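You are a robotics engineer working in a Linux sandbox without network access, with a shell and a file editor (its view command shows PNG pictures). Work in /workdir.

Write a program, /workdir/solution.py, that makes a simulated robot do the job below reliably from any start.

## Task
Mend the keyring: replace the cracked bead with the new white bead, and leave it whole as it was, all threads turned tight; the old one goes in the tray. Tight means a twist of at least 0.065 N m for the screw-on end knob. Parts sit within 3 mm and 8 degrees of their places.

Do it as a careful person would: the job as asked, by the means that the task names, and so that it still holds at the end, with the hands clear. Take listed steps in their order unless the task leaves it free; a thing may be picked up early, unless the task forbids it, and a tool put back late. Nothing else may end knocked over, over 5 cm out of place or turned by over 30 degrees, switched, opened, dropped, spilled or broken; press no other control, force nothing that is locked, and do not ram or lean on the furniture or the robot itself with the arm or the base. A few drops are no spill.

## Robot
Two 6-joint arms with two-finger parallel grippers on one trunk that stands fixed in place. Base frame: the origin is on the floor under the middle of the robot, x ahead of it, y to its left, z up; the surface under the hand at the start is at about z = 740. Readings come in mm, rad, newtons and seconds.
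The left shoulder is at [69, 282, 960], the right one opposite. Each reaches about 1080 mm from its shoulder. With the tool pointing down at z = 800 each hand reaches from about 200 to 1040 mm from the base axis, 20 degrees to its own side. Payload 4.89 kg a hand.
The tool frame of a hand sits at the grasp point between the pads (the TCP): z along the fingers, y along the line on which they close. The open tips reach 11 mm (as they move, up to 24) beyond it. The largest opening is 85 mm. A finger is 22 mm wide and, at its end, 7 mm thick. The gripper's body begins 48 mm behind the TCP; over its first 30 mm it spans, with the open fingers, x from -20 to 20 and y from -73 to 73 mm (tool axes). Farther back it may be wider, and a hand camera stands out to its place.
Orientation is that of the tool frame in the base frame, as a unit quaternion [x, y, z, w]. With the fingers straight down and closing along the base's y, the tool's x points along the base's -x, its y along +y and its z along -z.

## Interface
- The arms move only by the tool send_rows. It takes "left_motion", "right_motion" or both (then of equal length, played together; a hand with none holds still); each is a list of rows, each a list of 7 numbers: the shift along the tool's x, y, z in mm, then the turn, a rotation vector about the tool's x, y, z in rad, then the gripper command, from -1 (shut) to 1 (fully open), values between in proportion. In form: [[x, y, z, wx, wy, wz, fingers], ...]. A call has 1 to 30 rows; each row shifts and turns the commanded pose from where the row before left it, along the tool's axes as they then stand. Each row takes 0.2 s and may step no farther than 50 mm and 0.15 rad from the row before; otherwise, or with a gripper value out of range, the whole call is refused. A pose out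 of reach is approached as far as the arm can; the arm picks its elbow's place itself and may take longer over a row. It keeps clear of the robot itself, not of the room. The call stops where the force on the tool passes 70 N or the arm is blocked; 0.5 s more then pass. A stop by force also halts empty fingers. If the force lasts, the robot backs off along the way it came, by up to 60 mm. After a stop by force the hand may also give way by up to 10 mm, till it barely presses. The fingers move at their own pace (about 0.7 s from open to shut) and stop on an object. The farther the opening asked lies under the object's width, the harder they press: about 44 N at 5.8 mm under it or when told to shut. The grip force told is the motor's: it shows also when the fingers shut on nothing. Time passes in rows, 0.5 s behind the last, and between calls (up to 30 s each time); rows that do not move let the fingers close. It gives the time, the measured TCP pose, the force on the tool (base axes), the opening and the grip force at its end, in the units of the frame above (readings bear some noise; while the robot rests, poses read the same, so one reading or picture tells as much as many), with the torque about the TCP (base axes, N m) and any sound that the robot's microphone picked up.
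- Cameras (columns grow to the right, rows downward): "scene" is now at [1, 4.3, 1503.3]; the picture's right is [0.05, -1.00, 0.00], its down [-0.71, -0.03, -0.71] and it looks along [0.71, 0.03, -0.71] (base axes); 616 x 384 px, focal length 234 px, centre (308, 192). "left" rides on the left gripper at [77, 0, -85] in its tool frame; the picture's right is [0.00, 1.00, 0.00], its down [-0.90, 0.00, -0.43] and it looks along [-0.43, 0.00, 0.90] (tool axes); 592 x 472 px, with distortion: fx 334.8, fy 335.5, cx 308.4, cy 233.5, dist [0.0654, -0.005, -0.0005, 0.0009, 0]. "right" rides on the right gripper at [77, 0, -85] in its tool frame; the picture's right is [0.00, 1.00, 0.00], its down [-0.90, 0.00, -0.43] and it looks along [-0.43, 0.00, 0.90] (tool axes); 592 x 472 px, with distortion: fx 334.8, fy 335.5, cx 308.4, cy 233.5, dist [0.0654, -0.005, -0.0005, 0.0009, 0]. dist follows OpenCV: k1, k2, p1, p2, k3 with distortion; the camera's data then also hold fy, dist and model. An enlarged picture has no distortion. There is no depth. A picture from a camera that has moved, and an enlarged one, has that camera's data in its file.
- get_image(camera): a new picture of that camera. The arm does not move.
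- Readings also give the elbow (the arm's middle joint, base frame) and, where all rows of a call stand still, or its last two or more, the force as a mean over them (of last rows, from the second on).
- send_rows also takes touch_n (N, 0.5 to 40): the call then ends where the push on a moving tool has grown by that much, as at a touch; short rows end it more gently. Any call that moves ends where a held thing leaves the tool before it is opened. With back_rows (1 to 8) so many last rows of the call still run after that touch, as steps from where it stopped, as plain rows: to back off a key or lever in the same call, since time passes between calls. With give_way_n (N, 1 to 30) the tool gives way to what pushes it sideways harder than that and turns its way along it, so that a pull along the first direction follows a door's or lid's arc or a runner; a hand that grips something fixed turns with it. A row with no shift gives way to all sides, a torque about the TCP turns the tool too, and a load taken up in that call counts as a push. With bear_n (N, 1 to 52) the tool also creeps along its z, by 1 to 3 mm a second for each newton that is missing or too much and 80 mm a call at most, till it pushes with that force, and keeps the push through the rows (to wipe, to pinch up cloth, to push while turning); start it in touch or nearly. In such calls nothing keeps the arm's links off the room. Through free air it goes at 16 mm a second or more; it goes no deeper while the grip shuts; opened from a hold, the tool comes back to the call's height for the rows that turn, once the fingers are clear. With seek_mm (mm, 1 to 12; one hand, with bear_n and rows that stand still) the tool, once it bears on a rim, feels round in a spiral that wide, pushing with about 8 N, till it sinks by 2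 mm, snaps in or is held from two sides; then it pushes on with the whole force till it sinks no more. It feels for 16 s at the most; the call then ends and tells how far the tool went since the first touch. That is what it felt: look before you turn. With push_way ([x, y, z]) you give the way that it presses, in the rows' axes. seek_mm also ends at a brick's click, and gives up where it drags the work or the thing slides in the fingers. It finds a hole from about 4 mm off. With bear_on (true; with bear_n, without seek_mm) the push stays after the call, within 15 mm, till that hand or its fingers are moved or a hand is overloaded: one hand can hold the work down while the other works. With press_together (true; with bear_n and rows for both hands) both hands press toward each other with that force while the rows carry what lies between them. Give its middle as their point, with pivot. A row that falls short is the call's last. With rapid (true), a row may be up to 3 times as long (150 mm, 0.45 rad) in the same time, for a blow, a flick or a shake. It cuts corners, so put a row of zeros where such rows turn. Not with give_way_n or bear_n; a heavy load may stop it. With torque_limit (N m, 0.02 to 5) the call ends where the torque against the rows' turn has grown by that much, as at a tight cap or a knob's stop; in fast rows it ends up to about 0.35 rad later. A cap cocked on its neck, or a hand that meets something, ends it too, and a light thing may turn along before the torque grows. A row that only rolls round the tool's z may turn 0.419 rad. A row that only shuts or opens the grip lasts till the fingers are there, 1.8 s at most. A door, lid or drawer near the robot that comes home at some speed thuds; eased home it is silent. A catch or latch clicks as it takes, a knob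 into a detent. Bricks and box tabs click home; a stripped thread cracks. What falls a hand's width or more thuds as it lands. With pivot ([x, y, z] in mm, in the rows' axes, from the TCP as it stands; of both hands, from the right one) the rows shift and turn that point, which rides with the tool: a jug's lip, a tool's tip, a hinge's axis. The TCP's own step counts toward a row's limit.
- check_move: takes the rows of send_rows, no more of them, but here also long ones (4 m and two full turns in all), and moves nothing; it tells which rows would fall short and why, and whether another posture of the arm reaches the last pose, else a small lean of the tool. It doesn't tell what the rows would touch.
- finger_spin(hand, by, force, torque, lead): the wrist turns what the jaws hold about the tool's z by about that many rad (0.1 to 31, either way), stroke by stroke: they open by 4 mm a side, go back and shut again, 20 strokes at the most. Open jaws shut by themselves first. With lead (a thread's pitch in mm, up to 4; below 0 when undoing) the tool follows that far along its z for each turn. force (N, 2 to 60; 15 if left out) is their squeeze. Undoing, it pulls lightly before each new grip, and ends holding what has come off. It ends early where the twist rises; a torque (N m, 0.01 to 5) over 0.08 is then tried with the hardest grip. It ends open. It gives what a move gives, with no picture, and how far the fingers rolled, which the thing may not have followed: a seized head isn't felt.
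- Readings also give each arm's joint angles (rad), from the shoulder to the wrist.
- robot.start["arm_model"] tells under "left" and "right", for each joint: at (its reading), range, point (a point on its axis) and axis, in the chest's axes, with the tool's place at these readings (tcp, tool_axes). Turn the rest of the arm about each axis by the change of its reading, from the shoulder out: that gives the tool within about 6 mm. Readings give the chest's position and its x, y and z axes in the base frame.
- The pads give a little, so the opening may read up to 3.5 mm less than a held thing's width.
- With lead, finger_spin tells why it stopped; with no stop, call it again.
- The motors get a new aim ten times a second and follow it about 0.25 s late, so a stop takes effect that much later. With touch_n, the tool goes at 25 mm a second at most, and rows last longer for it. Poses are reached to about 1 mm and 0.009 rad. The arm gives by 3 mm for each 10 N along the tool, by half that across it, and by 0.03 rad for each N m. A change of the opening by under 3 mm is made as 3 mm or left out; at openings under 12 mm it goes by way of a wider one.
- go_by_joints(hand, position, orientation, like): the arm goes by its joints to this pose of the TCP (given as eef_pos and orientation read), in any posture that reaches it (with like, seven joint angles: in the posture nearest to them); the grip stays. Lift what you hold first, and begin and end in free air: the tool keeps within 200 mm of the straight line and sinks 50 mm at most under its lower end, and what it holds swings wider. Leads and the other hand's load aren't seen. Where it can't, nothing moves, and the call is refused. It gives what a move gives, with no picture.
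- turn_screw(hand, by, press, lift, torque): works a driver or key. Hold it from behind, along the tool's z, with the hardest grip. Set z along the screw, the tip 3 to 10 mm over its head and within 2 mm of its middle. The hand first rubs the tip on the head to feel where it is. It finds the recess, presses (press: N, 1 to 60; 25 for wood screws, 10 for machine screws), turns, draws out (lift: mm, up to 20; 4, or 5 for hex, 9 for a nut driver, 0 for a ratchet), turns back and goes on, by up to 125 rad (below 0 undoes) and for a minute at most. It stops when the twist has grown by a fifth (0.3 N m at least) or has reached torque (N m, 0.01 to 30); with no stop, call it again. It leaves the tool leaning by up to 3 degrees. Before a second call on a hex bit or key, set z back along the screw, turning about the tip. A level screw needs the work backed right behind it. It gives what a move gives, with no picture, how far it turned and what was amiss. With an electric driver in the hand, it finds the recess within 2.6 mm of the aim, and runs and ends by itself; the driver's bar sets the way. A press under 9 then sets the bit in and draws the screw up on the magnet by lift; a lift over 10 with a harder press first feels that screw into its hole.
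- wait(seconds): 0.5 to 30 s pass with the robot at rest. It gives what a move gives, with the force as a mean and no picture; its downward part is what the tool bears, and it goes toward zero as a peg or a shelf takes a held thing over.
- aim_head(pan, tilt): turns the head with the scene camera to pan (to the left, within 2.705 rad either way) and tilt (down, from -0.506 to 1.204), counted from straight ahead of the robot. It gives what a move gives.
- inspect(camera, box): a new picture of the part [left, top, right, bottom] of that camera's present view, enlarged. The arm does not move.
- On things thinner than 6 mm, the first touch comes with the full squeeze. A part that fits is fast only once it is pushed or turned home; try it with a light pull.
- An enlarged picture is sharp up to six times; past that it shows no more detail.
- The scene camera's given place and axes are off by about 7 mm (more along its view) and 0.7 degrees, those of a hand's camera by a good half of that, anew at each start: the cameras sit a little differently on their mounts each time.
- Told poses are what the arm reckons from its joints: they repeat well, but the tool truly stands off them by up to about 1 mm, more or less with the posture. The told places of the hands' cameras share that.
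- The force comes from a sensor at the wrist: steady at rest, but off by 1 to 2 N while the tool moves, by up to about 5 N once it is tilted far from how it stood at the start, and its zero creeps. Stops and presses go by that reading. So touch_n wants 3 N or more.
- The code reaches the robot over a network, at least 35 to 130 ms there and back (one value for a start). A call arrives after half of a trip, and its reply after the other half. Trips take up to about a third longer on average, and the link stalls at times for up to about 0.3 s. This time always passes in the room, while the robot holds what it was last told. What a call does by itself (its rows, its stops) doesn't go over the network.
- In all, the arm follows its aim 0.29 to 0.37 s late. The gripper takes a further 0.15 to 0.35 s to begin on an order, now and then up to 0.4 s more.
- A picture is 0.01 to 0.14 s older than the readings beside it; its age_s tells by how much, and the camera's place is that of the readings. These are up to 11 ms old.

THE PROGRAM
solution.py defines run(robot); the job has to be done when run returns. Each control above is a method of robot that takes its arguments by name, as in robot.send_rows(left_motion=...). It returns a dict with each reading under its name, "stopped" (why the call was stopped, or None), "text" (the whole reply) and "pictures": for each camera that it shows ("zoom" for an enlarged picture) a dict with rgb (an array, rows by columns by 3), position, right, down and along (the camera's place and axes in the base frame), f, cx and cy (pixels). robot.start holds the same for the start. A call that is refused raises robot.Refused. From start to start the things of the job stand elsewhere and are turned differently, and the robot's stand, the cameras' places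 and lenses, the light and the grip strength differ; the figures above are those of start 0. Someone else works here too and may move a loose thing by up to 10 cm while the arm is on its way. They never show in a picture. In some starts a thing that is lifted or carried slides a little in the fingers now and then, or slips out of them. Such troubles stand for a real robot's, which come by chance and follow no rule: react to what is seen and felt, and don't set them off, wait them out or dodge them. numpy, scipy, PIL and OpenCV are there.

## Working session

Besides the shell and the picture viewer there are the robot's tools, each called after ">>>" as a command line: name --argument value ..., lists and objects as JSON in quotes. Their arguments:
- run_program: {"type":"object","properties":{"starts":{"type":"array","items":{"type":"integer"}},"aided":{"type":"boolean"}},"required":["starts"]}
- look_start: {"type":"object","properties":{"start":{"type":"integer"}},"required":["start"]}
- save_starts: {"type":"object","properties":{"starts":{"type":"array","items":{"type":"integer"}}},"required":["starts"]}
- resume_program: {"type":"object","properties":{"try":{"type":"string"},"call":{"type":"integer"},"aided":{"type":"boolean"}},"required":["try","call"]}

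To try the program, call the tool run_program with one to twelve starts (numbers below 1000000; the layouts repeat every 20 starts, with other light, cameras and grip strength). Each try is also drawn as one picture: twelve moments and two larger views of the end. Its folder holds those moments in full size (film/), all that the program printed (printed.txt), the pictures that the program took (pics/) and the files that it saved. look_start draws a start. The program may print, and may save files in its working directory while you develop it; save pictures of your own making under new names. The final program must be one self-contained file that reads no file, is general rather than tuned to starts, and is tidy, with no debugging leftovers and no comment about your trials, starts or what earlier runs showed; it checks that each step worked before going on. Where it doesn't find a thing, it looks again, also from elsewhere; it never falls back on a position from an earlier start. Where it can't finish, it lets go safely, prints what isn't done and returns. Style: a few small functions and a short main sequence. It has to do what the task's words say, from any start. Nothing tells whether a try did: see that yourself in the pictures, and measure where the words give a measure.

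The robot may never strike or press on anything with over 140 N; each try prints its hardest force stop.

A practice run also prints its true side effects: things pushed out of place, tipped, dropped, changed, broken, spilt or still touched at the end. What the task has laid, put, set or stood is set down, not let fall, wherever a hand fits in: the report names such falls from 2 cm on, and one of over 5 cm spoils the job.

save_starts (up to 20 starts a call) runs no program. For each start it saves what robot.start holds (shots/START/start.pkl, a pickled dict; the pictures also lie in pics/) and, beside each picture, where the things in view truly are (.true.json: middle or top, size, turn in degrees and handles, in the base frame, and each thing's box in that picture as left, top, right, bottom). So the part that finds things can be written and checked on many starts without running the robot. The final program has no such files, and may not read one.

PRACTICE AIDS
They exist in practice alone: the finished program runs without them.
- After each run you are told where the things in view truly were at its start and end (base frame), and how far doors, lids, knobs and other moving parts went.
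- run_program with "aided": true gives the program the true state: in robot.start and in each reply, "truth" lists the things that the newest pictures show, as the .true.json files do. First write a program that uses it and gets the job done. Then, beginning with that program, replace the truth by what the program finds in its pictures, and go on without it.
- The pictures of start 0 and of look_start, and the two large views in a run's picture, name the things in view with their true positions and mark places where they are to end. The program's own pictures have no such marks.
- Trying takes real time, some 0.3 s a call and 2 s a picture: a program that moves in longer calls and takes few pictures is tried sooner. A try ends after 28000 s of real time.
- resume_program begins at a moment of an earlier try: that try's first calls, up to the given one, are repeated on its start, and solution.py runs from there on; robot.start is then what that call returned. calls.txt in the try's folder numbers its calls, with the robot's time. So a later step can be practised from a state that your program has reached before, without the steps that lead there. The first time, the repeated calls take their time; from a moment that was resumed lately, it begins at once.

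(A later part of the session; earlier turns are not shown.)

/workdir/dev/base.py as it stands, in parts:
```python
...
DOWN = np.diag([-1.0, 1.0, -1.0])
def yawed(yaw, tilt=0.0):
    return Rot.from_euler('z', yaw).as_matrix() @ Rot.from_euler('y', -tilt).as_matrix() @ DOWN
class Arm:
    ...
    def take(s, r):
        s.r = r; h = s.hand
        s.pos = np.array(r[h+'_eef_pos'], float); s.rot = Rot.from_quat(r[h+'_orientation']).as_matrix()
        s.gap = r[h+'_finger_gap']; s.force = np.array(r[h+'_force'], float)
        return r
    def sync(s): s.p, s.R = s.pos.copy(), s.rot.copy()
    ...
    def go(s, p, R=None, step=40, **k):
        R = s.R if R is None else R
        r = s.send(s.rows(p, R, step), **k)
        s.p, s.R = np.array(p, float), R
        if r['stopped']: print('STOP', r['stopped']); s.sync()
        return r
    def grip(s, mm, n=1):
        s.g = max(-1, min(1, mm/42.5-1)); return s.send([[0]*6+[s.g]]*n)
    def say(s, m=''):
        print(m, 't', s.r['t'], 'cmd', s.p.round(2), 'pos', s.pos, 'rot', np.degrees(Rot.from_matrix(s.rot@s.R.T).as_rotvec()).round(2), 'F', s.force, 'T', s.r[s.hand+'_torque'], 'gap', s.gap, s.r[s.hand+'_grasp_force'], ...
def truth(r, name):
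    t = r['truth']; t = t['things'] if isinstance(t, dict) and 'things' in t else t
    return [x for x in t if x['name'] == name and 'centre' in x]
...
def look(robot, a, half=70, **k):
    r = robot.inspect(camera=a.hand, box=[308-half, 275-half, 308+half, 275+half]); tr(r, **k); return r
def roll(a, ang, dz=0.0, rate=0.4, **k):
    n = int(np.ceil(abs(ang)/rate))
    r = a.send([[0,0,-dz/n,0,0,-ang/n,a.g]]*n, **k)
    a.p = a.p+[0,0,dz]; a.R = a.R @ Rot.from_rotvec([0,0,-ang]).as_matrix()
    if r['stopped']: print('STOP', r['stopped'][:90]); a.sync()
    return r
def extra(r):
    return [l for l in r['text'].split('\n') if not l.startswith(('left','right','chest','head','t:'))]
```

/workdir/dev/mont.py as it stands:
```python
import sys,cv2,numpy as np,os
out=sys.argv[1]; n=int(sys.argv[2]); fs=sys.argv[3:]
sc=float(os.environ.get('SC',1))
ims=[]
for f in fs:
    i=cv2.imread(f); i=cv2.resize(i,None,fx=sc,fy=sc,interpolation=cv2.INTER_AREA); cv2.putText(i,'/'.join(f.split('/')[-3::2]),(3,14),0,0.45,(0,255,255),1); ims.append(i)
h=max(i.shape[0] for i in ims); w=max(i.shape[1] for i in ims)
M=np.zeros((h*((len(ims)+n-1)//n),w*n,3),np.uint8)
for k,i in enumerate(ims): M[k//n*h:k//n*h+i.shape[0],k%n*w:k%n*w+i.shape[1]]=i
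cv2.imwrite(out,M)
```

>>> run_program --starts '[0]' --aided true

```text
start 0: the program ran to its end; ended at 135 s after 86 calls; force stops 0; side effects: bc end is still touched; picture: runs/004_start0/film.png
truly, at the start (base frame, mm): keyring bar middle [752.0, 2.0, 805.0], turned 0.0 degrees; large blue bicone middle [752.0, 2.0, 792.0], turned 0.0 degrees; gold rondelle middle [752.0, 2.0, 805.0], turned 0.0 degrees; white bead middle [647.0, -73.0, 756.0], turned -19.0 degrees; gold rondelle middle [752.0, 2.0, 830.0], turned 0.0 degrees; large blue bicone middle [752.0, 2.0, 843.0], turned 0.0 degrees; screw-on end knob middle [752.0, 2.0, 858.0], turned 0.0 degrees; cracked bead middle [752.0, 2.0, 817.0], turned 0.0 degrees; tray top [902.0, -3.0, 752.0], turned 0.0 degrees; keyring leaflet middle [698.0, 271.0, 873.0], turned 1.0 degrees; green bead middle [602.0, -58.0, 756.0], turned 0.0 degrees; mending board middle [752.0, -38.0, 747.0], turned 0.0 degrees; slotted keyring holder middle [752.0, 2.0, 764.0], turned 0.0 degrees; yellow bead middle [577.0, -3.0, 756.0], turned 0.0 degrees; tray middle [902.0, -3.0, 758.0], turned 0.0 degrees
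truly, at the end (base frame, mm): keyring bar middle [751.0, 2.0, 805.0], turned 2.0 degrees; large blue bicone middle [751.0, 2.0, 792.0], turned 2.0 degrees; gold rondelle middle [751.0, 2.0, 805.0], turned 2.0 degrees; white bead middle [647.0, -73.0, 756.0], turned -19.0 degrees; gold rondelle middle [751.0, 2.0, 830.0], turned 2.0 degrees; large blue bicone middle [751.0, 2.0, 843.0], turned 2.0 degrees; screw-on end knob middle [752.0, 3.0, 886.0], turned -3.0 degrees; cracked bead middle [751.0, 2.0, 817.0], turned 2.0 degrees; tray top [902.0, -3.0, 752.0], turned 0.0 degrees; slotted keyring holder middle [752.0, 2.0, 764.0], turned 0.0 degrees; mending board middle [752.0, -38.0, 747.0], turned 0.0 degrees; tray middle [902.0, -3.0, 758.0], turned 0.0 degrees; green bead middle [602.0, -58.0, 756.0], turned 0.0 degrees; yellow bead middle [577.0, -3.0, 756.0], turned 0.0 degrees; keyring leaflet middle [698.0, 271.0, 873.0], turned 1.0 degrees
6] rot [-0.    0.16  0.16] F [-0.1  0.1 -0.3] T [-0.04, -0.01, -0.03] gap 14.0 43.7 []
rolled t 77.8 cmd [752.    2.  879.2] pos [752.3   2.4 879.8] rot [-0.24 -0.08  0.  ] F [-0.3 -1.1  2.4] T [0.1, -0.02, -0.02] gap 14.0 43.9 []
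      [('keyring b', [752.0, 2.0, 809.0], 1.0, 0), ('screw-on ', [752.0, 3.0, 865.0], -1.0, 0)]
grip t 85.2 cmd [752.    2.  879.6] pos [751.8   2.6 879.8] rot [-0.24 -0.08 -0.  ] F [ 0.6 -0.2 -0.1] T [0.04, 0.1, 0.0] gap 14.0 43.6 []
rolled t 87.5 cmd [752.    2.  879.6] pos [751.6   2.2 880.1] rot [0.   0.   0.16] F [ 0.2 -1.2  0.1] T [0.07, 0.05, -0.02] gap 14.0 44.0 []
grip t 92.9 cmd [752.    2.  879.6] pos [751.5   2.4 880. ] rot [-0.08  0.24 -0.16] F [-0.5  0.2 -0.4] T [0.0, -0.03, 0.0] gap 14.0 44.3 []
rolled t 95.2 cmd [752.    2.  879.6] pos [751.6   2.5 880.2] rot [-0.16 -0.16 -0.16] F [ 0.3 -0.5  2.9] T [-0.04, 0.13, -0.02] gap 14.0 43.7 []
      [('keyring b', [752.0, 2.0, 809.0], 2.0, 0), ('screw-on ', [752.0, 3.0, 865.0], -1.0, 0)]
grip t 102.8 cmd [752.   2. 880.] pos [752.4   2.8 879.6] rot [-0.24  0.24 -0.16] F [ 0.5 -0.7 -0.3] T [0.1, 0.07, -0.01] gap 14.0 43.6 []
rolled t 105.0 cmd [752.   2. 880.] pos [751.4   2.6 880. ] rot [-0.32  0.16  0.  ] F [0.4 0.3 0.1] T [-0.07, 0.11, -0.03] gap 14.0 43.6 []
grip t 110.7 cmd [752.   2. 880.] pos [751.5   2.8 880. ] rot [-0.16  0.16 -0.16] F [ 1.  -0.1 -0.5] T [0.01, 0.14, 0.0] gap 14.0 44.0 []
rolled t 112.9 cmd [752.   2. 880.] pos [751.7   2.7 880.3] rot [-0.24 -0.24  0.  ] F [-0.4  0.3 -0.1] T [-0.15, -0.01, -0.03] gap 14.0 44.0 []
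      [('keyring b', [752.0, 3.0, 810.0], 2.0, 1), ('screw-on ', [752.0, 3.0, 866.0], -1.0, 1)]
grip t 120.8 cmd [752.    2.  880.4] pos [751.6   2.5 880.1] rot [-0.08  0.08  0.16] F [-0.5 -0.1 -0.6] T [0.02, -0.06, 0.0] gap 14.0 44.1 []
rolled t 123.0 cmd [752.    2.  880.4] pos [751.6   2.7 880.3] rot [0.24 0.08 0.  ] F [-0.1 -0.7 -1. ] T [0.1, -0.02, 0.0] gap 14.0 43.9 []
grip t 128.6 cmd [752.    2.  880.4] pos [751.6   2.6 880.1] rot [0.08 0.24 0.16] F [-0.1 -0.4 -0.5] T [0.06, 0.0, -0.02] gap 14.0 43.8 []
rolled t 130.9 cmd [752.    2.  880.4] pos [751.5   2.6 880.2] rot [-0.08  0.08  0.16] F [ 0.1  0.  -0.7] T [-0.01, 0.02, -0.03] gap 14.0 43.7 []
      [('keyring b', [751.0, 2.0, 805.0], 2.0, 0), ('screw-on ', [752.0, 3.0, 867.0], -3.0, 0)]
      [('keyring b', [751.0, 2.0, 805.0], 2.0, 0), ('screw-on ', [752.0, 3.0, 876.0], -3.0, 0)]
      [('keyring b', [751.0, 2.0, 805.0], 2.0, 0), ('screw-on ', [752.0, 3.0, 887.0], -3.0, 0)]
```

```bash
cd /workdir; d=$(ls -d runs/* | tail -1); head -12 $d/printed.txt; python3 dev/mont.py pics/m.png 3 $(ls $d/pics/*.png | tail -n +4)
```

```text
down t 7.1 cmd [752.   2. 878.] pos [751.8   1.9 878.2] rot [ 0.16  0.16 -0.08] F [-0.2 -0.3  0. ] T [0.04, -0.03, 0.01] gap 24.0 0.1 []
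grip t 9.2 cmd [752.   2. 878.] pos [751.8   2.  878.3] rot [ 0.16  0.16 -0.08] F [ 0.2 -0.1  0. ] T [0.01, 0.02, 0.0] gap 14.0 43.6 []
r t 10.1 cmd [752.   2. 878.] pos [751.8   2.  878.3] rot [ 0.08  0.24 -0.19] F [-0.2 -0.1  0.4] T [-0.01, -0.01, -0.01] gap 14.0 44.0 []
r t 10.9 cmd [752.   2. 878.] pos [751.7   2.  878.3] rot [ 0.07  0.25 -0.13] F [ 0.7 -0.5  0.1] T [0.06, 0.1, -0.03] gap 14.0 44.2 []
r t 11.8 cmd [752.   2. 878.] pos [751.7   2.  878.3] rot [ 0.07  0.25 -0.07] F [ 0.6  0.4 -0.4] T [-0.05, 0.09, -0.04] gap 14.0 43.9 []
r t 12.7 cmd [752.   2. 878.] pos [751.7   2.  878.3] rot [ 0.06  0.25 -0.08] F [ 0.5 -0.4 -0.1] T [0.06, 0.05, -0.03] gap 14.0 43.7 []
r t 13.5 cmd [752.   2. 878.] pos [751.7   2.  878.3] rot [ 0.06  0.25 -0.26] F [ 0.3 -0.2 -0.2] T [0.02, 0.04, -0.01] gap 14.0 43.1 []
rolled t 15.8 cmd [752.   2. 878.] pos [751.9   2.  878.6] rot [-0.   -0.16  0.  ] F [ 0.4 -1.6  0.2] T [0.11, 0.07, -0.03] gap 14.0 43.8 []
grip t 21.4 cmd [752.   2. 878.] pos [751.6   2.3 878.3] rot [0.16 0.   0.16] F [ 0.8  0.4 -0.6] T [-0.05, 0.13, -0.01] gap 14.0 43.7 []
rolled t 23.7 cmd [752.   2. 878.] pos [751.6   2.2 878.6] rot [-0.24 -0.24 -0.16] F [ 0.   0.  -1.2] T [-0.11, 0.03, -0.03] gap 14.0 43.6 []
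      [('keyring b', [752.0, 2.0, 810.0], 2.0, 0), ('screw-on ', [752.0, 3.0, 864.0], 0.0, 0)]
grip t 31.5 cmd [752.    2.  878.4] pos [751.4   2.5 878.3] rot [-0.16  0.16 -0.16] F [ 0.7  0.1 -0.3] T [-0.01, 0.1, 0.0] gap 14.0 43.8 []
```

View /workdir/pics/m.png

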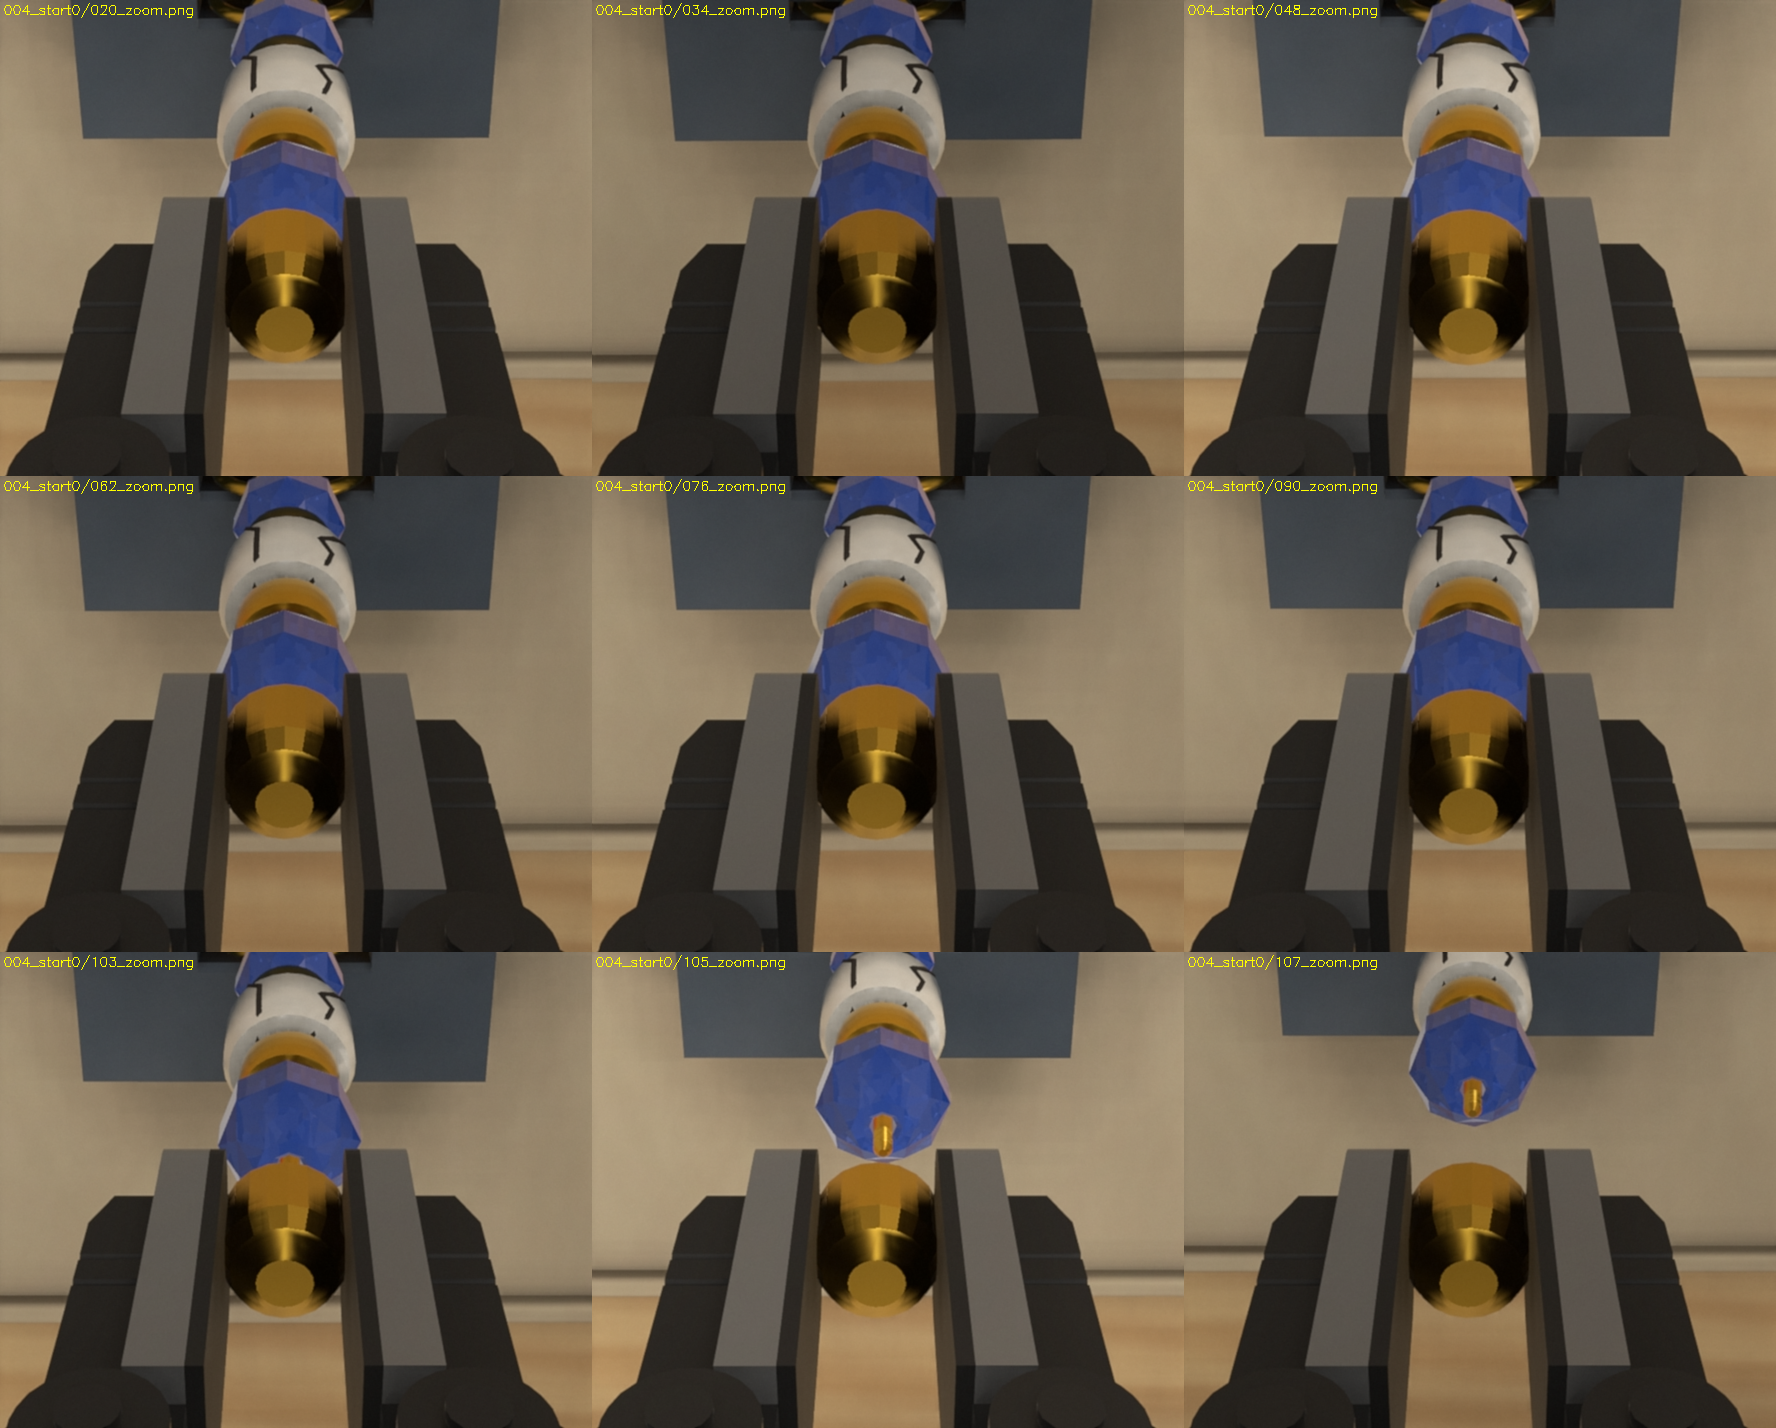

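```bash
cd /workdir; cat >> dev/base.py <<'EOF'
LOG = []
MOUNT = np.array([77., 0, -85]); CAMAX = np.array([[0,1,0],[-0.9026,0,-0.4305],[-0.4305,0,0.9026]])
def shot(robot, a, P, mm, tag):
    d = CAMAX @ (a.rot.T @ (np.asarray(P, float)-a.pos) - MOUNT)
    u, v, h = 308+335*d[0]/d[2], 233+335*d[1]/d[2], max(40, 335*mm/d[2])
    r = robot.inspect(camera=a.hand, box=[int(max(0,u-h)), int(max(0,v-h)), int(min(592,u+h)), int(min(472,v+h))])
    LOG.append(dict(tag=tag, pic=r['pictures']['zoom'], pos=a.pos, rot=a.rot, gap=a.gap, truth=r.get('truth'), keys=list(r)))
    pickle.dump(LOG, open('log.pkl', 'wb'))
    return r
EOF
cat > dev/e4.py <<'EOF'
def run(robot):
    H = np.array(truth(robot.start, 'keyring bar')[0]['centre'])*[1,1,0]
    W = np.array(truth(robot.start, 'white bead')[0]['centre'])*[1,1,0]
    hand = 'left' if H[0] > 840 else 'right'
    b = Arm(robot, 'left' if hand == 'right' else 'right')
    b.go([500, 420*np.sign(b.p[1]), 1130], step=50)
    a = Arm(robot, hand)
    a.g = 30/42.5-1
    a.go([H[0]-120, H[1]-40, max(a.p[2],1060)], DOWN, step=50)
    a.go(H+[-120,-40,1000]); shot(robot, a, H+[0,-40,750], 1000, 'survey')
    for yaw in (-np.pi/2, 0, np.pi/2):
        a.go(H+[0,0,920], yawed(yaw)); shot(robot, a, H+[0,0,790], 70, 'cal')
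    a.say('cal')
    a.go(H+[0,0,878], step=10); a.say('down')
    a.grip(7); a.say('grip')
    out = []
    for j in range(22):
        r = roll(a, -0.04 if j < 14 else -0.1); out.append((r[hand+'_torque'][2], r[hand+'_force'][2], extra(r)))
    print(out); look(robot, a, names=('screw','keyring bar','slot'))
    a.grip(30); a.go(H+[0,0,920])
    a.go(W+[0,0,920], DOWN); a.go(W+[0,0,810]); shot(robot, a, W+[0,0,756], 25, 'white')
    a.go(W+[0,0,775]); a.say('low'); shot(robot, a, W+[0,0,756], 25, 'white')
EOF
cat dev/base.py dev/e4.py > solution.py
```

```text
(no output)
```

>>> run_program --starts '[0,1,6]' --aided true

```text
start 0: the program ran to its end; ended at 42 s after 42 calls; force stops 0; side effects: none; picture: runs/005_start0/film.png
truly, at the start (base frame, mm): keyring bar middle [752.0, 2.0, 805.0], turned 0.0 degrees; large blue bicone middle [752.0, 2.0, 792.0], turned 0.0 degrees; gold rondelle middle [752.0, 2.0, 805.0], turned 0.0 degrees; white bead middle [647.0, -73.0, 756.0], turned -19.0 degrees; gold rondelle middle [752.0, 2.0, 830.0], turned 0.0 degrees; large blue bicone middle [752.0, 2.0, 843.0], turned 0.0 degrees; screw-on end knob middle [752.0, 2.0, 858.0], turned 0.0 degrees; cracked bead middle [752.0, 2.0, 817.0], turned 0.0 degrees; tray top [902.0, -3.0, 752.0], turned 0.0 degrees; keyring leaflet middle [698.0, 271.0, 873.0], turned 1.0 degrees; green bead middle [602.0, -58.0, 756.0], turned 0.0 degrees; mending board middle [752.0, -38.0, 747.0], turned 0.0 degrees; slotted keyring holder middle [752.0, 2.0, 764.0], turned 0.0 degrees; yellow bead middle [577.0, -3.0, 756.0], turned 0.0 degrees; tray middle [902.0, -3.0, 758.0], turned 0.0 degrees
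truly, at the end (base frame, mm): keyring bar middle [752.0, 2.0, 805.0], turned -2.0 degrees; large blue bicone middle [752.0, 2.0, 792.0], turned -2.0 degrees; gold rondelle middle [752.0, 2.0, 805.0], turned -3.0 degrees; white bead middle [647.0, -73.0, 756.0], turned -19.0 degrees; cracked bead middle [752.0, 2.0, 817.0], turned -3.0 degrees; tray top [902.0, -3.0, 752.0], turned 0.0 degrees; green bead middle [602.0, -58.0, 756.0], turned 0.0 degrees; yellow bead middle [577.0, -3.0, 756.0], turned 0.0 degrees; mending board middle [752.0, -38.0, 747.0], turned 0.0 degrees; slotted keyring holder middle [752.0, 2.0, 764.0], turned 0.0 degrees; tray middle [902.0, -3.0, 758.0], turned 0.0 degrees; keyring leaflet middle [698.0, 271.0, 873.0], turned 1.0 degrees
cal t 13.5 cmd [752.   2. 920.] pos [751.6   1.8 919.7] rot [ 0.16 -0.    0.16] F [ 0.3  0.2 -0.5] T [-0.02, 0.05, 0.01] gap 30.0 0.0 []
down t 15.2 cmd [752.   2. 878.] pos [751.7   2.2 878. ] rot [ 0.16 -0.    0.08] F [ 0.8  0.1 -0.1] T [-0.01, 0.12, 0.01] gap 30.0 0.0 []
grip t 16.7 cmd [752.   2. 878.] pos [751.7   2.2 877.9] rot [ 0.16 -0.    0.08] F [ 0.8  0.2 -0.1] T [-0.01, 0.14, 0.01] gap 14.0 29.1 []
[(0.01, 0.0, []), (0.05, -0.5, []), (0.06, -0.5, []), (0.03, 1.0, []), (0.05, 0.1, []), (0.05, 0.0, []), (0.03, -0.3, []), (0.05, 0.4, []), (0.05, -0.1, []), (0.07, 0.1, []), (0.05, -0.2, []), (0.06, 0.7, []), (0.06, 0.0, []), (0.06, 0.6, []), (0.07, 0.1, []), (0.06, 0.2, []), (0.06, 0.1, []), (0.08, 0.5, []), (0.08, 0.4, []), (0.11, 0.1, []), (0.08, 0.0, []), (0.04, -0.8, [])]
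      [('keyring b', [752.0, 2.0, 805.0], -2.0, 0), ('screw-on ', [752.0, 2.0, 858.0], -69.0, 0), ('slotted k', [752.0, 2.0, 764.0], 0.0, 0)]
low t 42.0 cmd [647. -73. 775.] pos [646.3 -73.  774.5] rot [0.   0.11 0.11] F [-0.7 -0.6 -0.4] T [0.08, -0.09, 0.02] gap 30.0 0.2 []

start 1: the program ran to its end; ended at 48 s after 42 calls; force stops 0; side effects: none; picture: runs/005_start1/film.png
truly, at the start (base frame, mm): keyring bar middle [802.0, 52.0, 805.0], turned 0.0 degrees; large blue bicone middle [802.0, 52.0, 792.0], turned 0.0 degrees; gold rondelle middle [802.0, 52.0, 805.0], turned 0.0 degrees; white bead middle [710.0, 4.0, 756.0], turned 135.0 degrees; gold rondelle middle [802.0, 52.0, 830.0], turned 0.0 degrees; large blue bicone middle [802.0, 52.0, 843.0], turned 0.0 degrees; screw-on end knob middle [802.0, 52.0, 858.0], turned 0.0 degrees; cracked bead middle [802.0, 52.0, 817.0], turned 0.0 degrees; tray top [952.0, 47.0, 752.0], turned 0.0 degrees; keyring leaflet middle [827.0, 298.0, 873.0], turned 4.0 degrees; yellow bead middle [627.0, 47.0, 756.0], turned 0.0 degrees; slotted keyring holder middle [802.0, 52.0, 764.0], turned 0.0 degrees; green bead middle [652.0, -8.0, 756.0], turned 0.0 degrees; mending board middle [802.0, 12.0, 747.0], turned 0.0 degrees
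truly, at the end (base frame, mm): keyring bar middle [802.0, 52.0, 805.0], turned -2.0 degrees; large blue bicone middle [802.0, 52.0, 792.0], turned -2.0 degrees; gold rondelle middle [802.0, 52.0, 805.0], turned -3.0 degrees; white bead middle [710.0, 4.0, 756.0], turned 135.0 degrees; gold rondelle middle [802.0, 52.0, 830.0], turned -3.0 degrees; large blue bicone middle [802.0, 52.0, 843.0], turned -4.0 degrees; screw-on end knob middle [802.0, 52.0, 858.0], turned -56.0 degrees; cracked bead middle [802.0, 52.0, 817.0], turned -3.0 degrees; green bead middle [652.0, -8.0, 756.0], turned 0.0 degrees; yellow bead middle [627.0, 47.0, 756.0], turned 0.0 degrees; mending board middle [802.0, 12.0, 747.0], turned 0.0 degrees; slotted keyring holder middle [802.0, 52.0, 764.0], turned 0.0 degrees; tray middle [952.0, 47.0, 758.0], turned 0.0 degrees; keyring leaflet middle [827.0, 298.0, 873.0], turned 4.0 degrees
cal t 15.2 cmd [802.  52. 920.] pos [801.7  52.2 919.9] rot [ 0.24 -0.08  0.16] F [-0.3  0.   0. ] T [0.0, -0.03, -0.01] gap 30.0 0.0 []
down t 17.2 cmd [802.  52. 878.] pos [801.6  52.4 878. ] rot [ 0.24 -0.08  0.  ] F [-0.1 -0.2  0.5] T [0.02, -0.03, 0.01] gap 30.0 0.1 []
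grip t 18.7 cmd [802.  52. 878.] pos [801.6  52.4 878.1] rot [ 0.24 -0.08  0.  ] F [-0.2 -0.4  2.8] T [0.03, -0.03, 0.01] gap 14.0 27.3 []
[(0.03, 3.1, []), (0.04, 3.0, []), (0.05, 3.3, []), (0.04, 2.9, []), (0.06, 3.2, []), (0.06, 3.2, []), (0.04, 3.9, []), (0.04, 3.4, []), (0.06, 3.4, []), (0.05, 3.4, []), (0.05, 3.1, []), (0.04, 3.0, []), (0.05, 3.0, []), (0.07, 3.0, []), (0.06, 2.8, []), (0.06, 3.0, []), (0.07, 0.7, []), (0.06, 0.8, []), (0.04, 0.0, []), (0.03, 0.4, []), (0.08, 0.1, []), (0.09, 0.3, [])]
      [('keyring b', [802.0, 52.0, 805.0], -3.0, 0), ('screw-on ', [802.0, 52.0, 858.0], -57.0, 0), ('slotted k', [802.0, 52.0, 764.0], 0.0, 0)]
low t 48.1 cmd [710.   4. 775.] pos [709.9   4.5 774.8] rot [-0.11  0.   -0.11] F [-0.3 -0.2  0.3] T [0.03, -0.05, 0.02] gap 30.5 0.0 []

start 6: the program ran to its end; ended at 44 s after 42 calls; force stops 0; side effects: none; picture: runs/005_start6/film.png
truly, at the start (base frame, mm): keyring bar middle [852.0, 52.0, 805.0], turned 0.0 degrees; large blue bicone middle [852.0, 52.0, 792.0], turned 0.0 degrees; gold rondelle middle [852.0, 52.0, 805.0], turned 0.0 degrees; white bead middle [743.0, -26.0, 756.0], turned -47.0 degrees; gold rondelle middle [852.0, 52.0, 830.0], turned 0.0 degrees; large blue bicone middle [852.0, 52.0, 843.0], turned 0.0 degrees; screw-on end knob middle [852.0, 52.0, 858.0], turned 0.0 degrees; cracked bead middle [852.0, 52.0, 817.0], turned 0.0 degrees; tray top [1002.0, 47.0, 752.0], turned 0.0 degrees; yellow bead middle [677.0, 47.0, 756.0], turned 0.0 degrees; green bead middle [702.0, -8.0, 756.0], turned 0.0 degrees
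truly, at the end (base frame, mm): keyring bar middle [852.0, 52.0, 805.0], turned -2.0 degrees; large blue bicone middle [852.0, 52.0, 792.0], turned -2.0 degrees; gold rondelle middle [852.0, 52.0, 805.0], turned -2.0 degrees; white bead middle [743.0, -26.0, 756.0], turned -47.0 degrees; gold rondelle middle [852.0, 52.0, 830.0], turned -3.0 degrees; large blue bicone middle [852.0, 52.0, 843.0], turned -3.0 degrees; screw-on end knob middle [852.0, 52.0, 858.0], turned -54.0 degrees; cracked bead middle [852.0, 52.0, 817.0], turned -3.0 degrees; tray top [1002.0, 47.0, 752.0], turned 0.0 degrees; green bead middle [702.0, -8.0, 756.0], turned 0.0 degrees; yellow bead middle [677.0, 47.0, 756.0], turned 0.0 degrees; mending board middle [852.0, 12.0, 747.0], turned 0.0 degrees; slotted keyring holder middle [852.0, 52.0, 764.0], turned 0.0 degrees; tray middle [1002.0, 47.0, 758.0], turned 0.0 degrees; keyring leaflet middle [892.0, 288.0, 873.0], turned 5.0 degrees
cal t 15.8 cmd [852.  52. 920.] pos [852.1  50.8 920. ] rot [-0.16  0.    0.  ] F [-0.7  0.8 -0.8] T [-0.11, -0.09, 0.02] gap 29.6 0.1 []
down t 17.5 cmd [852.  52. 878.] pos [852.   50.8 878. ] rot [-0.16  0.   -0.08] F [ 0.1  0.7 -0.1] T [-0.11, 0.03, 0.02] gap 29.6 0.1 []
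grip t 19.0 cmd [852.  52. 878.] pos [852.1  50.8 878.1] rot [-0.16  0.   -0.08] F [ 0.1  0.8 -0.3] T [-0.12, 0.02, 0.02] gap 14.1 19.8 []
[(0.02, -0.3, []), (0.05, -1.0, []), (0.06, -0.1, []), (0.06, -0.3, []), (0.07, -0.4, []), (0.06, -0.6, []), (0.07, -0.6, []), (0.08, -0.8, []), (0.07, -0.8, []), (0.07, -1.0, []), (0.07, -0.4, []), (0.08, -0.3, []), (0.09, -0.5, []), (0.08, -0.5, []), (0.07, -0.9, []), (0.03, -0.5, []), (0.04, -0.3, []), (0.06, -0.8, []), (0.09, -0.9, []), (0.07, -0.5, []), (0.09, -1.3, []), (0.08, -1.2, [])]
      [('keyring b', [853.0, 52.0, 805.0], -3.0, 1), ('screw-on ', [853.0, 52.0, 858.0], -55.0, 1), ('slotted k', [852.0, 52.0, 764.0], 0.0, 0)]
low t 44.3 cmd [743. -26. 775.] pos [743.2 -27.3 774.9] rot [0.11 0.   0.11] F [-0.1  0.6 -0.8] T [-0.08, -0.01, 0.02] gap 29.6 0.1 []
```

```bash
cd /workdir; ls runs runs/*start6
```

```text
runs:
002_start0
003_start0
004_start0
005_start0
005_start1
005_start6

runs/005_start6:
calls.txt
film
film.png
log.pkl
pics
printed.txt
solution.py
```

```bash
cd /workdir; cat > dev/e5.py <<'EOF'
def ky(r):
    k = truth(r, 'screw-on end knob')[0]; b = truth(r, 'keyring bar')[0]; h = truth(r, 'slotted keyring holder')[0]
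    return k['yaw'], b['yaw'], h['yaw']
def ty(a): return round(float(np.degrees(np.arctan2(-a.rot[1,0], -a.rot[0,0]))), 1)
def run(robot):
    H = np.array(truth(robot.start, 'keyring bar')[0]['centre'])*[1,1,0]
    mode = {665.7:0, 521.4:1, 581.7:2, 511.2:3}[robot.start['right_eef_pos'][0]]
    hand = 'right'
    a = Arm(robot, hand)
    a.g = 26/42.5-1
    a.go(H+[0,0,920], DOWN, step=50)
    if mode != 1: roll(a, 2.9)
    a.go(H+[0,0,877], step=10); a.say('down'); shot(robot, a, H+[0,0,840], 40, 'x')
    if mode == 0 or mode == 3:
        for lim in (0.04, 0.05, 0.065, 0.08, 0.1, 0.13, 0.16, 0.2, 0.3):
            a.grip(0, 3); y0 = ty(a); t0 = a.r['right_torque'][2]
            r = roll(a, -0.9 if mode == 0 else -2.4, rate=0.03 if mode == 0 else 0.08, torque_limit=lim)
            print(lim, 'tool', y0, ty(a), ky(r), t0, r['right_torque'][2], r['right_force'][2], r['right_grasp_force'], [e for e in extra(r) if 'stopped' not in e])
            a.grip(24); a.go(H+[0,0,877], yawed(2.9))
    if mode == 1:
        for lim in (0.05, 0.07, 0.09, 0.12, 0.16, 0.2, 0.3):
            r = a.take(robot.finger_spin(hand='right', by=3, force=40, torque=lim, lead=0.5)); print(lim, r['t'], ky(r), extra(r), a.pos, a.gap)
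    if mode == 2:
        a.grip(0, 3)
        for j in range(27):
            r = roll(a, -0.2, rate=0.1); print(ty(a), ky(r), r['right_torque'][2], r['right_force'][2], a.gap, extra(r), end=' | ')
            if j % 9 == 4:
                print('wait', [robot.wait(seconds=0.5)['right_torque'][2] for _ in range(5)])
    a.grip(30); a.sync(); a.go(H+[0,0,920])
EOF
cat dev/base.py dev/e5.py > solution.py
```

```text
(no output)
```

>>> run_program --starts '[0,2,3,11]' --aided true

```text
start 0: the program ran to its end; ended at 95 s after 43 calls; force stops 0; side effects: none; picture: runs/006_start0/film.png
truly, at the start (base frame, mm): keyring bar middle [752.0, 2.0, 805.0], turned 0.0 degrees; large blue bicone middle [752.0, 2.0, 792.0], turned 0.0 degrees; gold rondelle middle [752.0, 2.0, 805.0], turned 0.0 degrees; white bead middle [647.0, -73.0, 756.0], turned -19.0 degrees; gold rondelle middle [752.0, 2.0, 830.0], turned 0.0 degrees; large blue bicone middle [752.0, 2.0, 843.0], turned 0.0 degrees; screw-on end knob middle [752.0, 2.0, 858.0], turned 0.0 degrees; cracked bead middle [752.0, 2.0, 817.0], turned 0.0 degrees; tray top [902.0, -3.0, 752.0], turned 0.0 degrees; keyring leaflet middle [698.0, 271.0, 873.0], turned 1.0 degrees; green bead middle [602.0, -58.0, 756.0], turned 0.0 degrees; mending board middle [752.0, -38.0, 747.0], turned 0.0 degrees; slotted keyring holder middle [752.0, 2.0, 764.0], turned 0.0 degrees; yellow bead middle [577.0, -3.0, 756.0], turned 0.0 degrees; tray middle [902.0, -3.0, 758.0], turned 0.0 degrees
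truly, at the end (base frame, mm): keyring bar middle [752.0, 2.0, 805.0], turned -2.0 degrees; large blue bicone middle [752.0, 2.0, 792.0], turned -2.0 degrees; gold rondelle middle [752.0, 2.0, 805.0], turned -4.0 degrees; white bead middle [647.0, -73.0, 756.0], turned -19.0 degrees; gold rondelle middle [752.0, 2.0, 830.0], turned -5.0 degrees; large blue bicone middle [752.0, 2.0, 843.0], turned -6.0 degrees; screw-on end knob middle [752.0, 2.0, 858.0], turned -170.0 degrees; cracked bead middle [752.0, 2.0, 817.0], turned -4.0 degrees; tray top [902.0, -3.0, 752.0], turned 0.0 degrees; slotted keyring holder middle [752.0, 2.0, 764.0], turned -1.0 degrees; mending board middle [752.0, -38.0, 747.0], turned 0.0 degrees; tray middle [902.0, -3.0, 758.0], turned 0.0 degrees; green bead middle [602.0, -58.0, 756.0], turned 0.0 degrees; keyring leaflet middle [698.0, 271.0, 873.0], turned 1.0 degrees; yellow bead middle [577.0, -3.0, 756.0], turned 0.0 degrees
down t 7.5 cmd [752.   2. 877.] pos [752.    2.3 876.5] rot [-0.24 -0.09  0.06] F [-0.5 -0.7  0. ] T [0.09, -0.06, 0.0] gap 25.9 0.0 []
STOP stopped in row 4 (right hand): the torque grew by the amount asked; the commanded pose is 
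0.04 tool 166.2 162.8 (-3.0, -1.0, 0.0) 0.0 0.01 0.4 43.9 []
STOP stopped in row 4 (right hand): the torque grew by the amount asked; the commanded pose is 
0.05 tool 166.2 163.8 (-6.0, -1.0, 0.0) -0.01 0.0 0.1 43.8 []
STOP stopped in row 22 (right hand): the torque grew by the amount asked; the commanded pose is
0.065 tool 166.1 131.8 (-33.0, -2.0, 0.0) 0.01 0.0 0.4 44.2 []
STOP stopped in row 3 (right hand): the torque grew by the amount asked; the commanded pose is 
0.08 tool 166.1 162.1 (-37.0, -2.0, 0.0) -0.01 0.04 -0.1 43.0 []
STOP stopped in row 6 (right hand): the torque grew by the amount asked; the commanded pose is 
0.1 tool 166.1 159.2 (-43.0, -2.0, 0.0) -0.01 -0.02 0.0 43.7 []
STOP stopped in row 24 (right hand): the torque grew by the amount asked; the commanded pose is
0.13 tool 166.1 129.1 (-73.0, -2.0, 0.0) -0.02 0.02 0.0 43.5 []
STOP stopped in row 27 (right hand): the torque grew by the amount asked; the commanded pose is
0.16 tool 166.3 123.5 (-115.0, -3.0, 0.0) 0.01 0.05 -0.5 43.8 []
STOP stopped in row 13 (right hand): the torque grew by the amount asked; the commanded pose is
0.2 tool 165.7 148.3 (-132.0, -2.0, 0.0) -0.02 -0.02 -0.2 43.6 []
0.3 tool 166.2 115.0 (-172.0, -4.0, 0.0) -0.02 0.19 -1.5 44.3 []

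start 2: the program ran to its end; ended at 114 s after 12 calls; force stops 0; side effects: none; picture: runs/006_start2/film.png
truly, at the start (base frame, mm): keyring bar middle [752.0, 2.0, 805.0], turned 0.0 degrees; large blue bicone middle [752.0, 2.0, 792.0], turned 0.0 degrees; gold rondelle middle [752.0, 2.0, 805.0], turned 0.0 degrees; white bead middle [561.0, -51.0, 756.0], turned -37.0 degrees; gold rondelle middle [752.0, 2.0, 830.0], turned 0.0 degrees; large blue bicone middle [752.0, 2.0, 843.0], turned 0.0 degrees; screw-on end knob middle [752.0, 2.0, 858.0], turned 0.0 degrees; cracked bead middle [752.0, 2.0, 817.0], turned 0.0 degrees; tray top [902.0, -3.0, 752.0], turned 0.0 degrees; green bead middle [602.0, -58.0, 756.0], turned 0.0 degrees; keyring leaflet middle [796.0, 269.0, 873.0], turned 7.0 degrees; yellow bead middle [577.0, -3.0, 756.0], turned 0.0 degrees; mending board middle [752.0, -38.0, 747.0], turned 0.0 degrees; slotted keyring holder middle [752.0, 2.0, 764.0], turned 0.0 degrees
truly, at the end (base frame, mm): keyring bar middle [751.0, 2.0, 805.0], turned -18.0 degrees; large blue bicone middle [751.0, 2.0, 792.0], turned -18.0 degrees; gold rondelle middle [751.0, 2.0, 805.0], turned -19.0 degrees; white bead middle [561.0, -51.0, 756.0], turned -38.0 degrees; gold rondelle middle [751.0, 2.0, 830.0], turned -19.0 degrees; large blue bicone middle [751.0, 2.0, 843.0], turned -20.0 degrees; screw-on end knob middle [751.0, 2.0, 858.0], turned 126.0 degrees; cracked bead middle [751.0, 2.0, 817.0], turned -19.0 degrees; tray top [902.0, -3.0, 752.0], turned 0.0 degrees; slotted keyring holder middle [752.0, 1.0, 764.0], turned -16.0 degrees; mending board middle [752.0, -38.0, 747.0], turned 0.0 degrees; tray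 middle [902.0, -3.0, 758.0], turned 0.0 degrees; green bead middle [602.0, -58.0, 756.0], turned 0.0 degrees; yellow bead middle [577.0, -3.0, 756.0], turned 0.0 degrees; keyring leaflet middle [796.0, 269.0, 873.0], turned 7.0 degrees
down t 5.7 cmd [752.   2. 877.] pos [752.2   1.8 876.8] rot [0. 0. 0.] F [ 0.  -1.2  0.2] T [0.16, 0.0, 0.02] gap 25.5 0.0 []
0.05 19.2 (-15.0, 2.0, 0.0) ['fingers rolled: 0.105', 'strokes: 2', 'stopped: the twist at the wrist rose to the torque asked for'] [752.2   1.9 876.8] 22.0
0.07 32.8 (-36.0, 2.0, 0.0) ['fingers rolled: 0.244', 'strokes: 2', 'stopped: the twist at the wrist rose to the torque asked for'] [752.1   2.  876.8] 22.0
0.09 46.5 (-59.0, 2.0, 0.0) ['fingers rolled: 0.244', 'strokes: 2', 'stopped: the twist at the wrist rose to the torque asked for'] [752.    2.2 876.9] 22.0
0.12 60.4 (-85.0, 1.0, 0.0) ['fingers rolled: 0.227', 'strokes: 2', 'stopped: the twist at the wrist rose to the torque asked for'] [751.9   2.3 876.9] 22.0
0.16 75.5 (-118.0, 2.0, 0.0) ['fingers rolled: 0.541', 'strokes: 2', 'stopped: the twist at the wrist rose to the torque asked for'] [751.5   2.6 876.9] 21.7
0.2 92.1 (-154.0, -2.0, 0.0) ['fingers rolled: 0.768', 'strokes: 2', 'stopped: the twist at the wrist rose to the torque asked for'] [751.6   3.  876.7] 21.7
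0.3 111.5 (126.0, -18.0, -16.0) ['fingers rolled: 3.002', 'strokes: 2'] [751.8   3.1 876.4] 20.9

start 3: the program ran to its end; ended at 57 s after 49 calls; force stops 0; side effects: none; picture: runs/006_start3/film.png
truly, at the start (base frame, mm): keyring bar middle [752.0, 2.0, 805.0], turned 0.0 degrees; large blue bicone middle [752.0, 2.0, 792.0], turned 0.0 degrees; gold rondelle middle [752.0, 2.0, 805.0], turned 0.0 degrees; white bead middle [627.0, -3.0, 756.0], turned 0.0 degrees; gold rondelle middle [752.0, 2.0, 830.0], turned 0.0 degrees; large blue bicone middle [752.0, 2.0, 843.0], turned 0.0 degrees; screw-on end knob middle [752.0, 2.0, 858.0], turned 0.0 degrees; cracked bead middle [752.0, 2.0, 817.0], turned 0.0 degrees; tray top [902.0, -3.0, 752.0], turned 0.0 degrees; keyring leaflet middle [694.0, 265.0, 873.0], turned 13.0 degrees; yellow bead middle [577.0, -3.0, 756.0], turned 0.0 degrees; slotted keyring holder middle [752.0, 2.0, 764.0], turned 0.0 degrees; green bead middle [602.0, -58.0, 756.0], turned 0.0 degrees; mending board middle [752.0, -38.0, 747.0], turned 0.0 degrees
truly, at the end (base frame, mm): keyring bar middle [752.0, 2.0, 805.0], turned -2.0 degrees; large blue bicone middle [752.0, 2.0, 792.0], turned -2.0 degrees; gold rondelle middle [752.0, 2.0, 805.0], turned -3.0 degrees; white bead middle [627.0, -3.0, 756.0], turned 0.0 degrees; gold rondelle middle [752.0, 2.0, 830.0], turned -4.0 degrees; large blue bicone middle [752.0, 2.0, 843.0], turned -5.0 degrees; screw-on end knob middle [752.0, 2.0, 858.0], turned 173.0 degrees; cracked bead middle [752.0, 2.0, 817.0], turned -4.0 degrees; tray top [902.0, -3.0, 752.0], turned 0.0 degrees; slotted keyring holder middle [752.0, 2.0, 764.0], turned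 0.0 degrees; mending board middle [752.0, -38.0, 747.0], turned 0.0 degrees; keyring leaflet middle [694.0, 265.0, 873.0], turned 13.0 degrees; tray middle [902.0, -3.0, 758.0], turned 0.0 degrees; green bead middle [602.0, -58.0, 756.0], turned 0.0 degrees; yellow bead middle [577.0, -3.0, 756.0], turned 0.0 degrees
down t 8.1 cmd [752.   2. 877.] pos [751.6   2.4 876.7] rot [-0.11  0.01 -0.05] F [-0.2  0.   0.6] T [0.0, -0.04, 0.03] gap 25.7 0.0 []
154.8 (-11.0, -2.0, 0.0) 0.07 0.6 13.6 [] | 143.4 (-22.0, -2.0, 0.0) 0.08 0.8 13.6 [] | 131.8 (-32.0, -3.0, 0.0) 0.07 0.6 13.6 [] | 120.7 (-42.0, -3.0, 0.0) 0.1 0.5 13.6 [] | 109.1 (-52.0, -3.0, 0.0) 0.11 0.6 13.6 [] | wait [0.05, 0.04, 0.04, 0.04, 0.04]
97.5 (-63.0, -3.0, 0.0) 0.11 0.0 13.6 [] | 86.3 (-74.0, -3.0, 0.0) 0.11 0.2 13.6 [] | 74.7 (-85.0, -3.0, 0.0) 0.12 0.5 13.6 [] | 63.3 (-96.0, -3.0, 0.0) 0.14 0.5 13.6 [] | 51.8 (-107.0, -3.0, 0.0) 0.13 0.3 13.6 [] | 40.6 (-118.0, -3.0, 0.0) 0.15 0.7 13.6 [] | 29.0 (-128.0, -3.0, 0.0) 0.17 0.5 13.6 [] | 17.6 (-139.0, -3.0, 0.0) 0.19 0.5 13.6 [] | 6.2 (-150.0, -3.0, 0.0) 0.19 0.4 13.6 [] | wait [0.12, 0.08, 0.07, 0.06, 0.06]
-5.5 (-160.0, -4.0, 0.0) 0.22 0.0 13.6 [] | -16.6 (-171.0, -4.0, 0.0) 0.22 0.4 13.6 [] | -28.2 (179.0, -4.0, 0.0) 0.21 0.4 13.9 [] | -40.0 (179.0, -3.0, 0.0) 0.16 0.4 13.9 [] | -51.3 (178.0, -3.0, 0.0) 0.14 0.2 13.9 [] | -62.8 (178.0, -3.0, 0.0) 0.08 0.3 13.9 [] | -74.2 (177.0, -4.0, 0.0) 0.18 0.3 13.6 [] | -85.5 (176.0, -4.0, 0.0) 0.2 0.7 13.6 [] | -97.0 (176.0, -3.0, 0.0) 0.12 -0.2 13.9 [] | wait [0.08, 0.06, 0.06, 0.06, 0.05]
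-108.6 (176.0, -3.0, 0.0) 0.09 0.1 13.6 [] | -120.0 (174.0, -4.0, 0.0) 0.19 0.2 13.6 [] | -131.3 (173.0, -4.0, 0.0) 0.17 -0.1 13.6 [] | -143.0 (172.0, -3.0, 0.0) 0.15 0.2 13.9 [] |

start 11: the program ran to its end; ended at 83 s after 42 calls; force stops 0; side effects: none; picture: runs/006_start11/film.png
truly, at the start (base frame, mm): keyring bar middle [752.0, 2.0, 805.0], turned 0.0 degrees; large blue bicone middle [752.0, 2.0, 792.0], turned 0.0 degrees; gold rondelle middle [752.0, 2.0, 805.0], turned 0.0 degrees; white bead middle [650.0, -92.0, 756.0], turned -119.0 degrees; gold rondelle middle [752.0, 2.0, 830.0], turned 0.0 degrees; large blue bicone middle [752.0, 2.0, 843.0], turned 0.0 degrees; screw-on end knob middle [752.0, 2.0, 858.0], turned 0.0 degrees; cracked bead middle [752.0, 2.0, 817.0], turned 0.0 degrees; tray top [902.0, -3.0, 752.0], turned 0.0 degrees; keyring leaflet middle [635.0, 239.0, 873.0], turned 1.0 degrees; green bead middle [602.0, -58.0, 756.0], turned 0.0 degrees; yellow bead middle [577.0, -3.0, 756.0], turned 0.0 degrees
truly, at the end (base frame, mm): keyring bar middle [752.0, 2.0, 805.0], turned -2.0 degrees; large blue bicone middle [752.0, 2.0, 792.0], turned -2.0 degrees; gold rondelle middle [752.0, 2.0, 805.0], turned -3.0 degrees; white bead middle [650.0, -92.0, 756.0], turned -119.0 degrees; gold rondelle middle [752.0, 2.0, 830.0], turned -4.0 degrees; large blue bicone middle [752.0, 2.0, 843.0], turned -4.0 degrees; screw-on end knob middle [752.0, 2.0, 858.0], turned -176.0 degrees; cracked bead middle [752.0, 2.0, 817.0], turned -3.0 degrees; tray top [902.0, -3.0, 752.0], turned 0.0 degrees; slotted keyring holder middle [752.0, 2.0, 764.0], turned 0.0 degrees; mending board middle [752.0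, -38.0, 747.0], turned 0.0 degrees; tray middle [902.0, -3.0, 758.0], turned 0.0 degrees; green bead middle [602.0, -58.0, 756.0], turned 0.0 degrees; yellow bead middle [577.0, -3.0, 756.0], turned 0.0 degrees; keyring leaflet middle [635.0, 239.0, 873.0], turned 1.0 degrees
down t 6.3 cmd [752.   2. 877.] pos [751.9   2.3 877. ] rot [-0.1   0.13  0.17] F [-0.4 -0.4 -0.1] T [0.04, -0.06, 0.01] gap 26.1 0.0 []
STOP stopped in row 3 (right hand): the torque grew by the amount asked; the commanded pose is 
0.04 tool 166.3 161.5 (-3.0, 2.0, 0.0) 0.01 -0.05 0.0 36.5 []
STOP stopped in row 4 (right hand): the torque grew by the amount asked; the commanded pose is 
0.05 tool 166.3 157.9 (-7.0, 1.0, 0.0) 0.0 -0.01 0.3 36.4 []
STOP stopped in row 7 (right hand): the torque grew by the amount asked; the commanded pose is 
0.065 tool 166.1 136.8 (-26.0, -2.0, 0.0) 0.0 0.0 -0.4 36.8 []
STOP stopped in row 3 (right hand): the torque grew by the amount asked; the commanded pose is 
0.08 tool 166.1 159.5 (-33.0, 0.0, 0.0) 0.0 0.0 -0.4 36.8 []
STOP stopped in row 6 (right hand): the torque grew by the amount asked; the commanded pose is 
0.1 tool 165.9 144.6 (-54.0, -1.0, 0.0) 0.0 -0.01 -0.1 36.6 []
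STOP stopped in row 12 (right hand): the torque grew by the amount asked; the commanded pose is
0.13 tool 166.1 116.1 (-84.0, -2.0, 0.0) 0.0 0.0 0.0 36.8 []
STOP stopped in row 10 (right hand): the torque grew by the amount asked; the commanded pose is
0.16 tool 165.9 128.0 (-119.0, 0.0, 0.0) 0.0 0.0 -0.2 36.6 []
STOP stopped in row 10 (right hand): the torque grew by the amount asked; the commanded pose is
0.2 tool 166.6 130.5 (-154.0, 1.0, 0.0) 0.0 -0.01 -0.2 36.8 []
0.3 tool 166.0 28.8 (-177.0, -3.0, 0.0) 0.0 0.04 0.4 36.8 []
```

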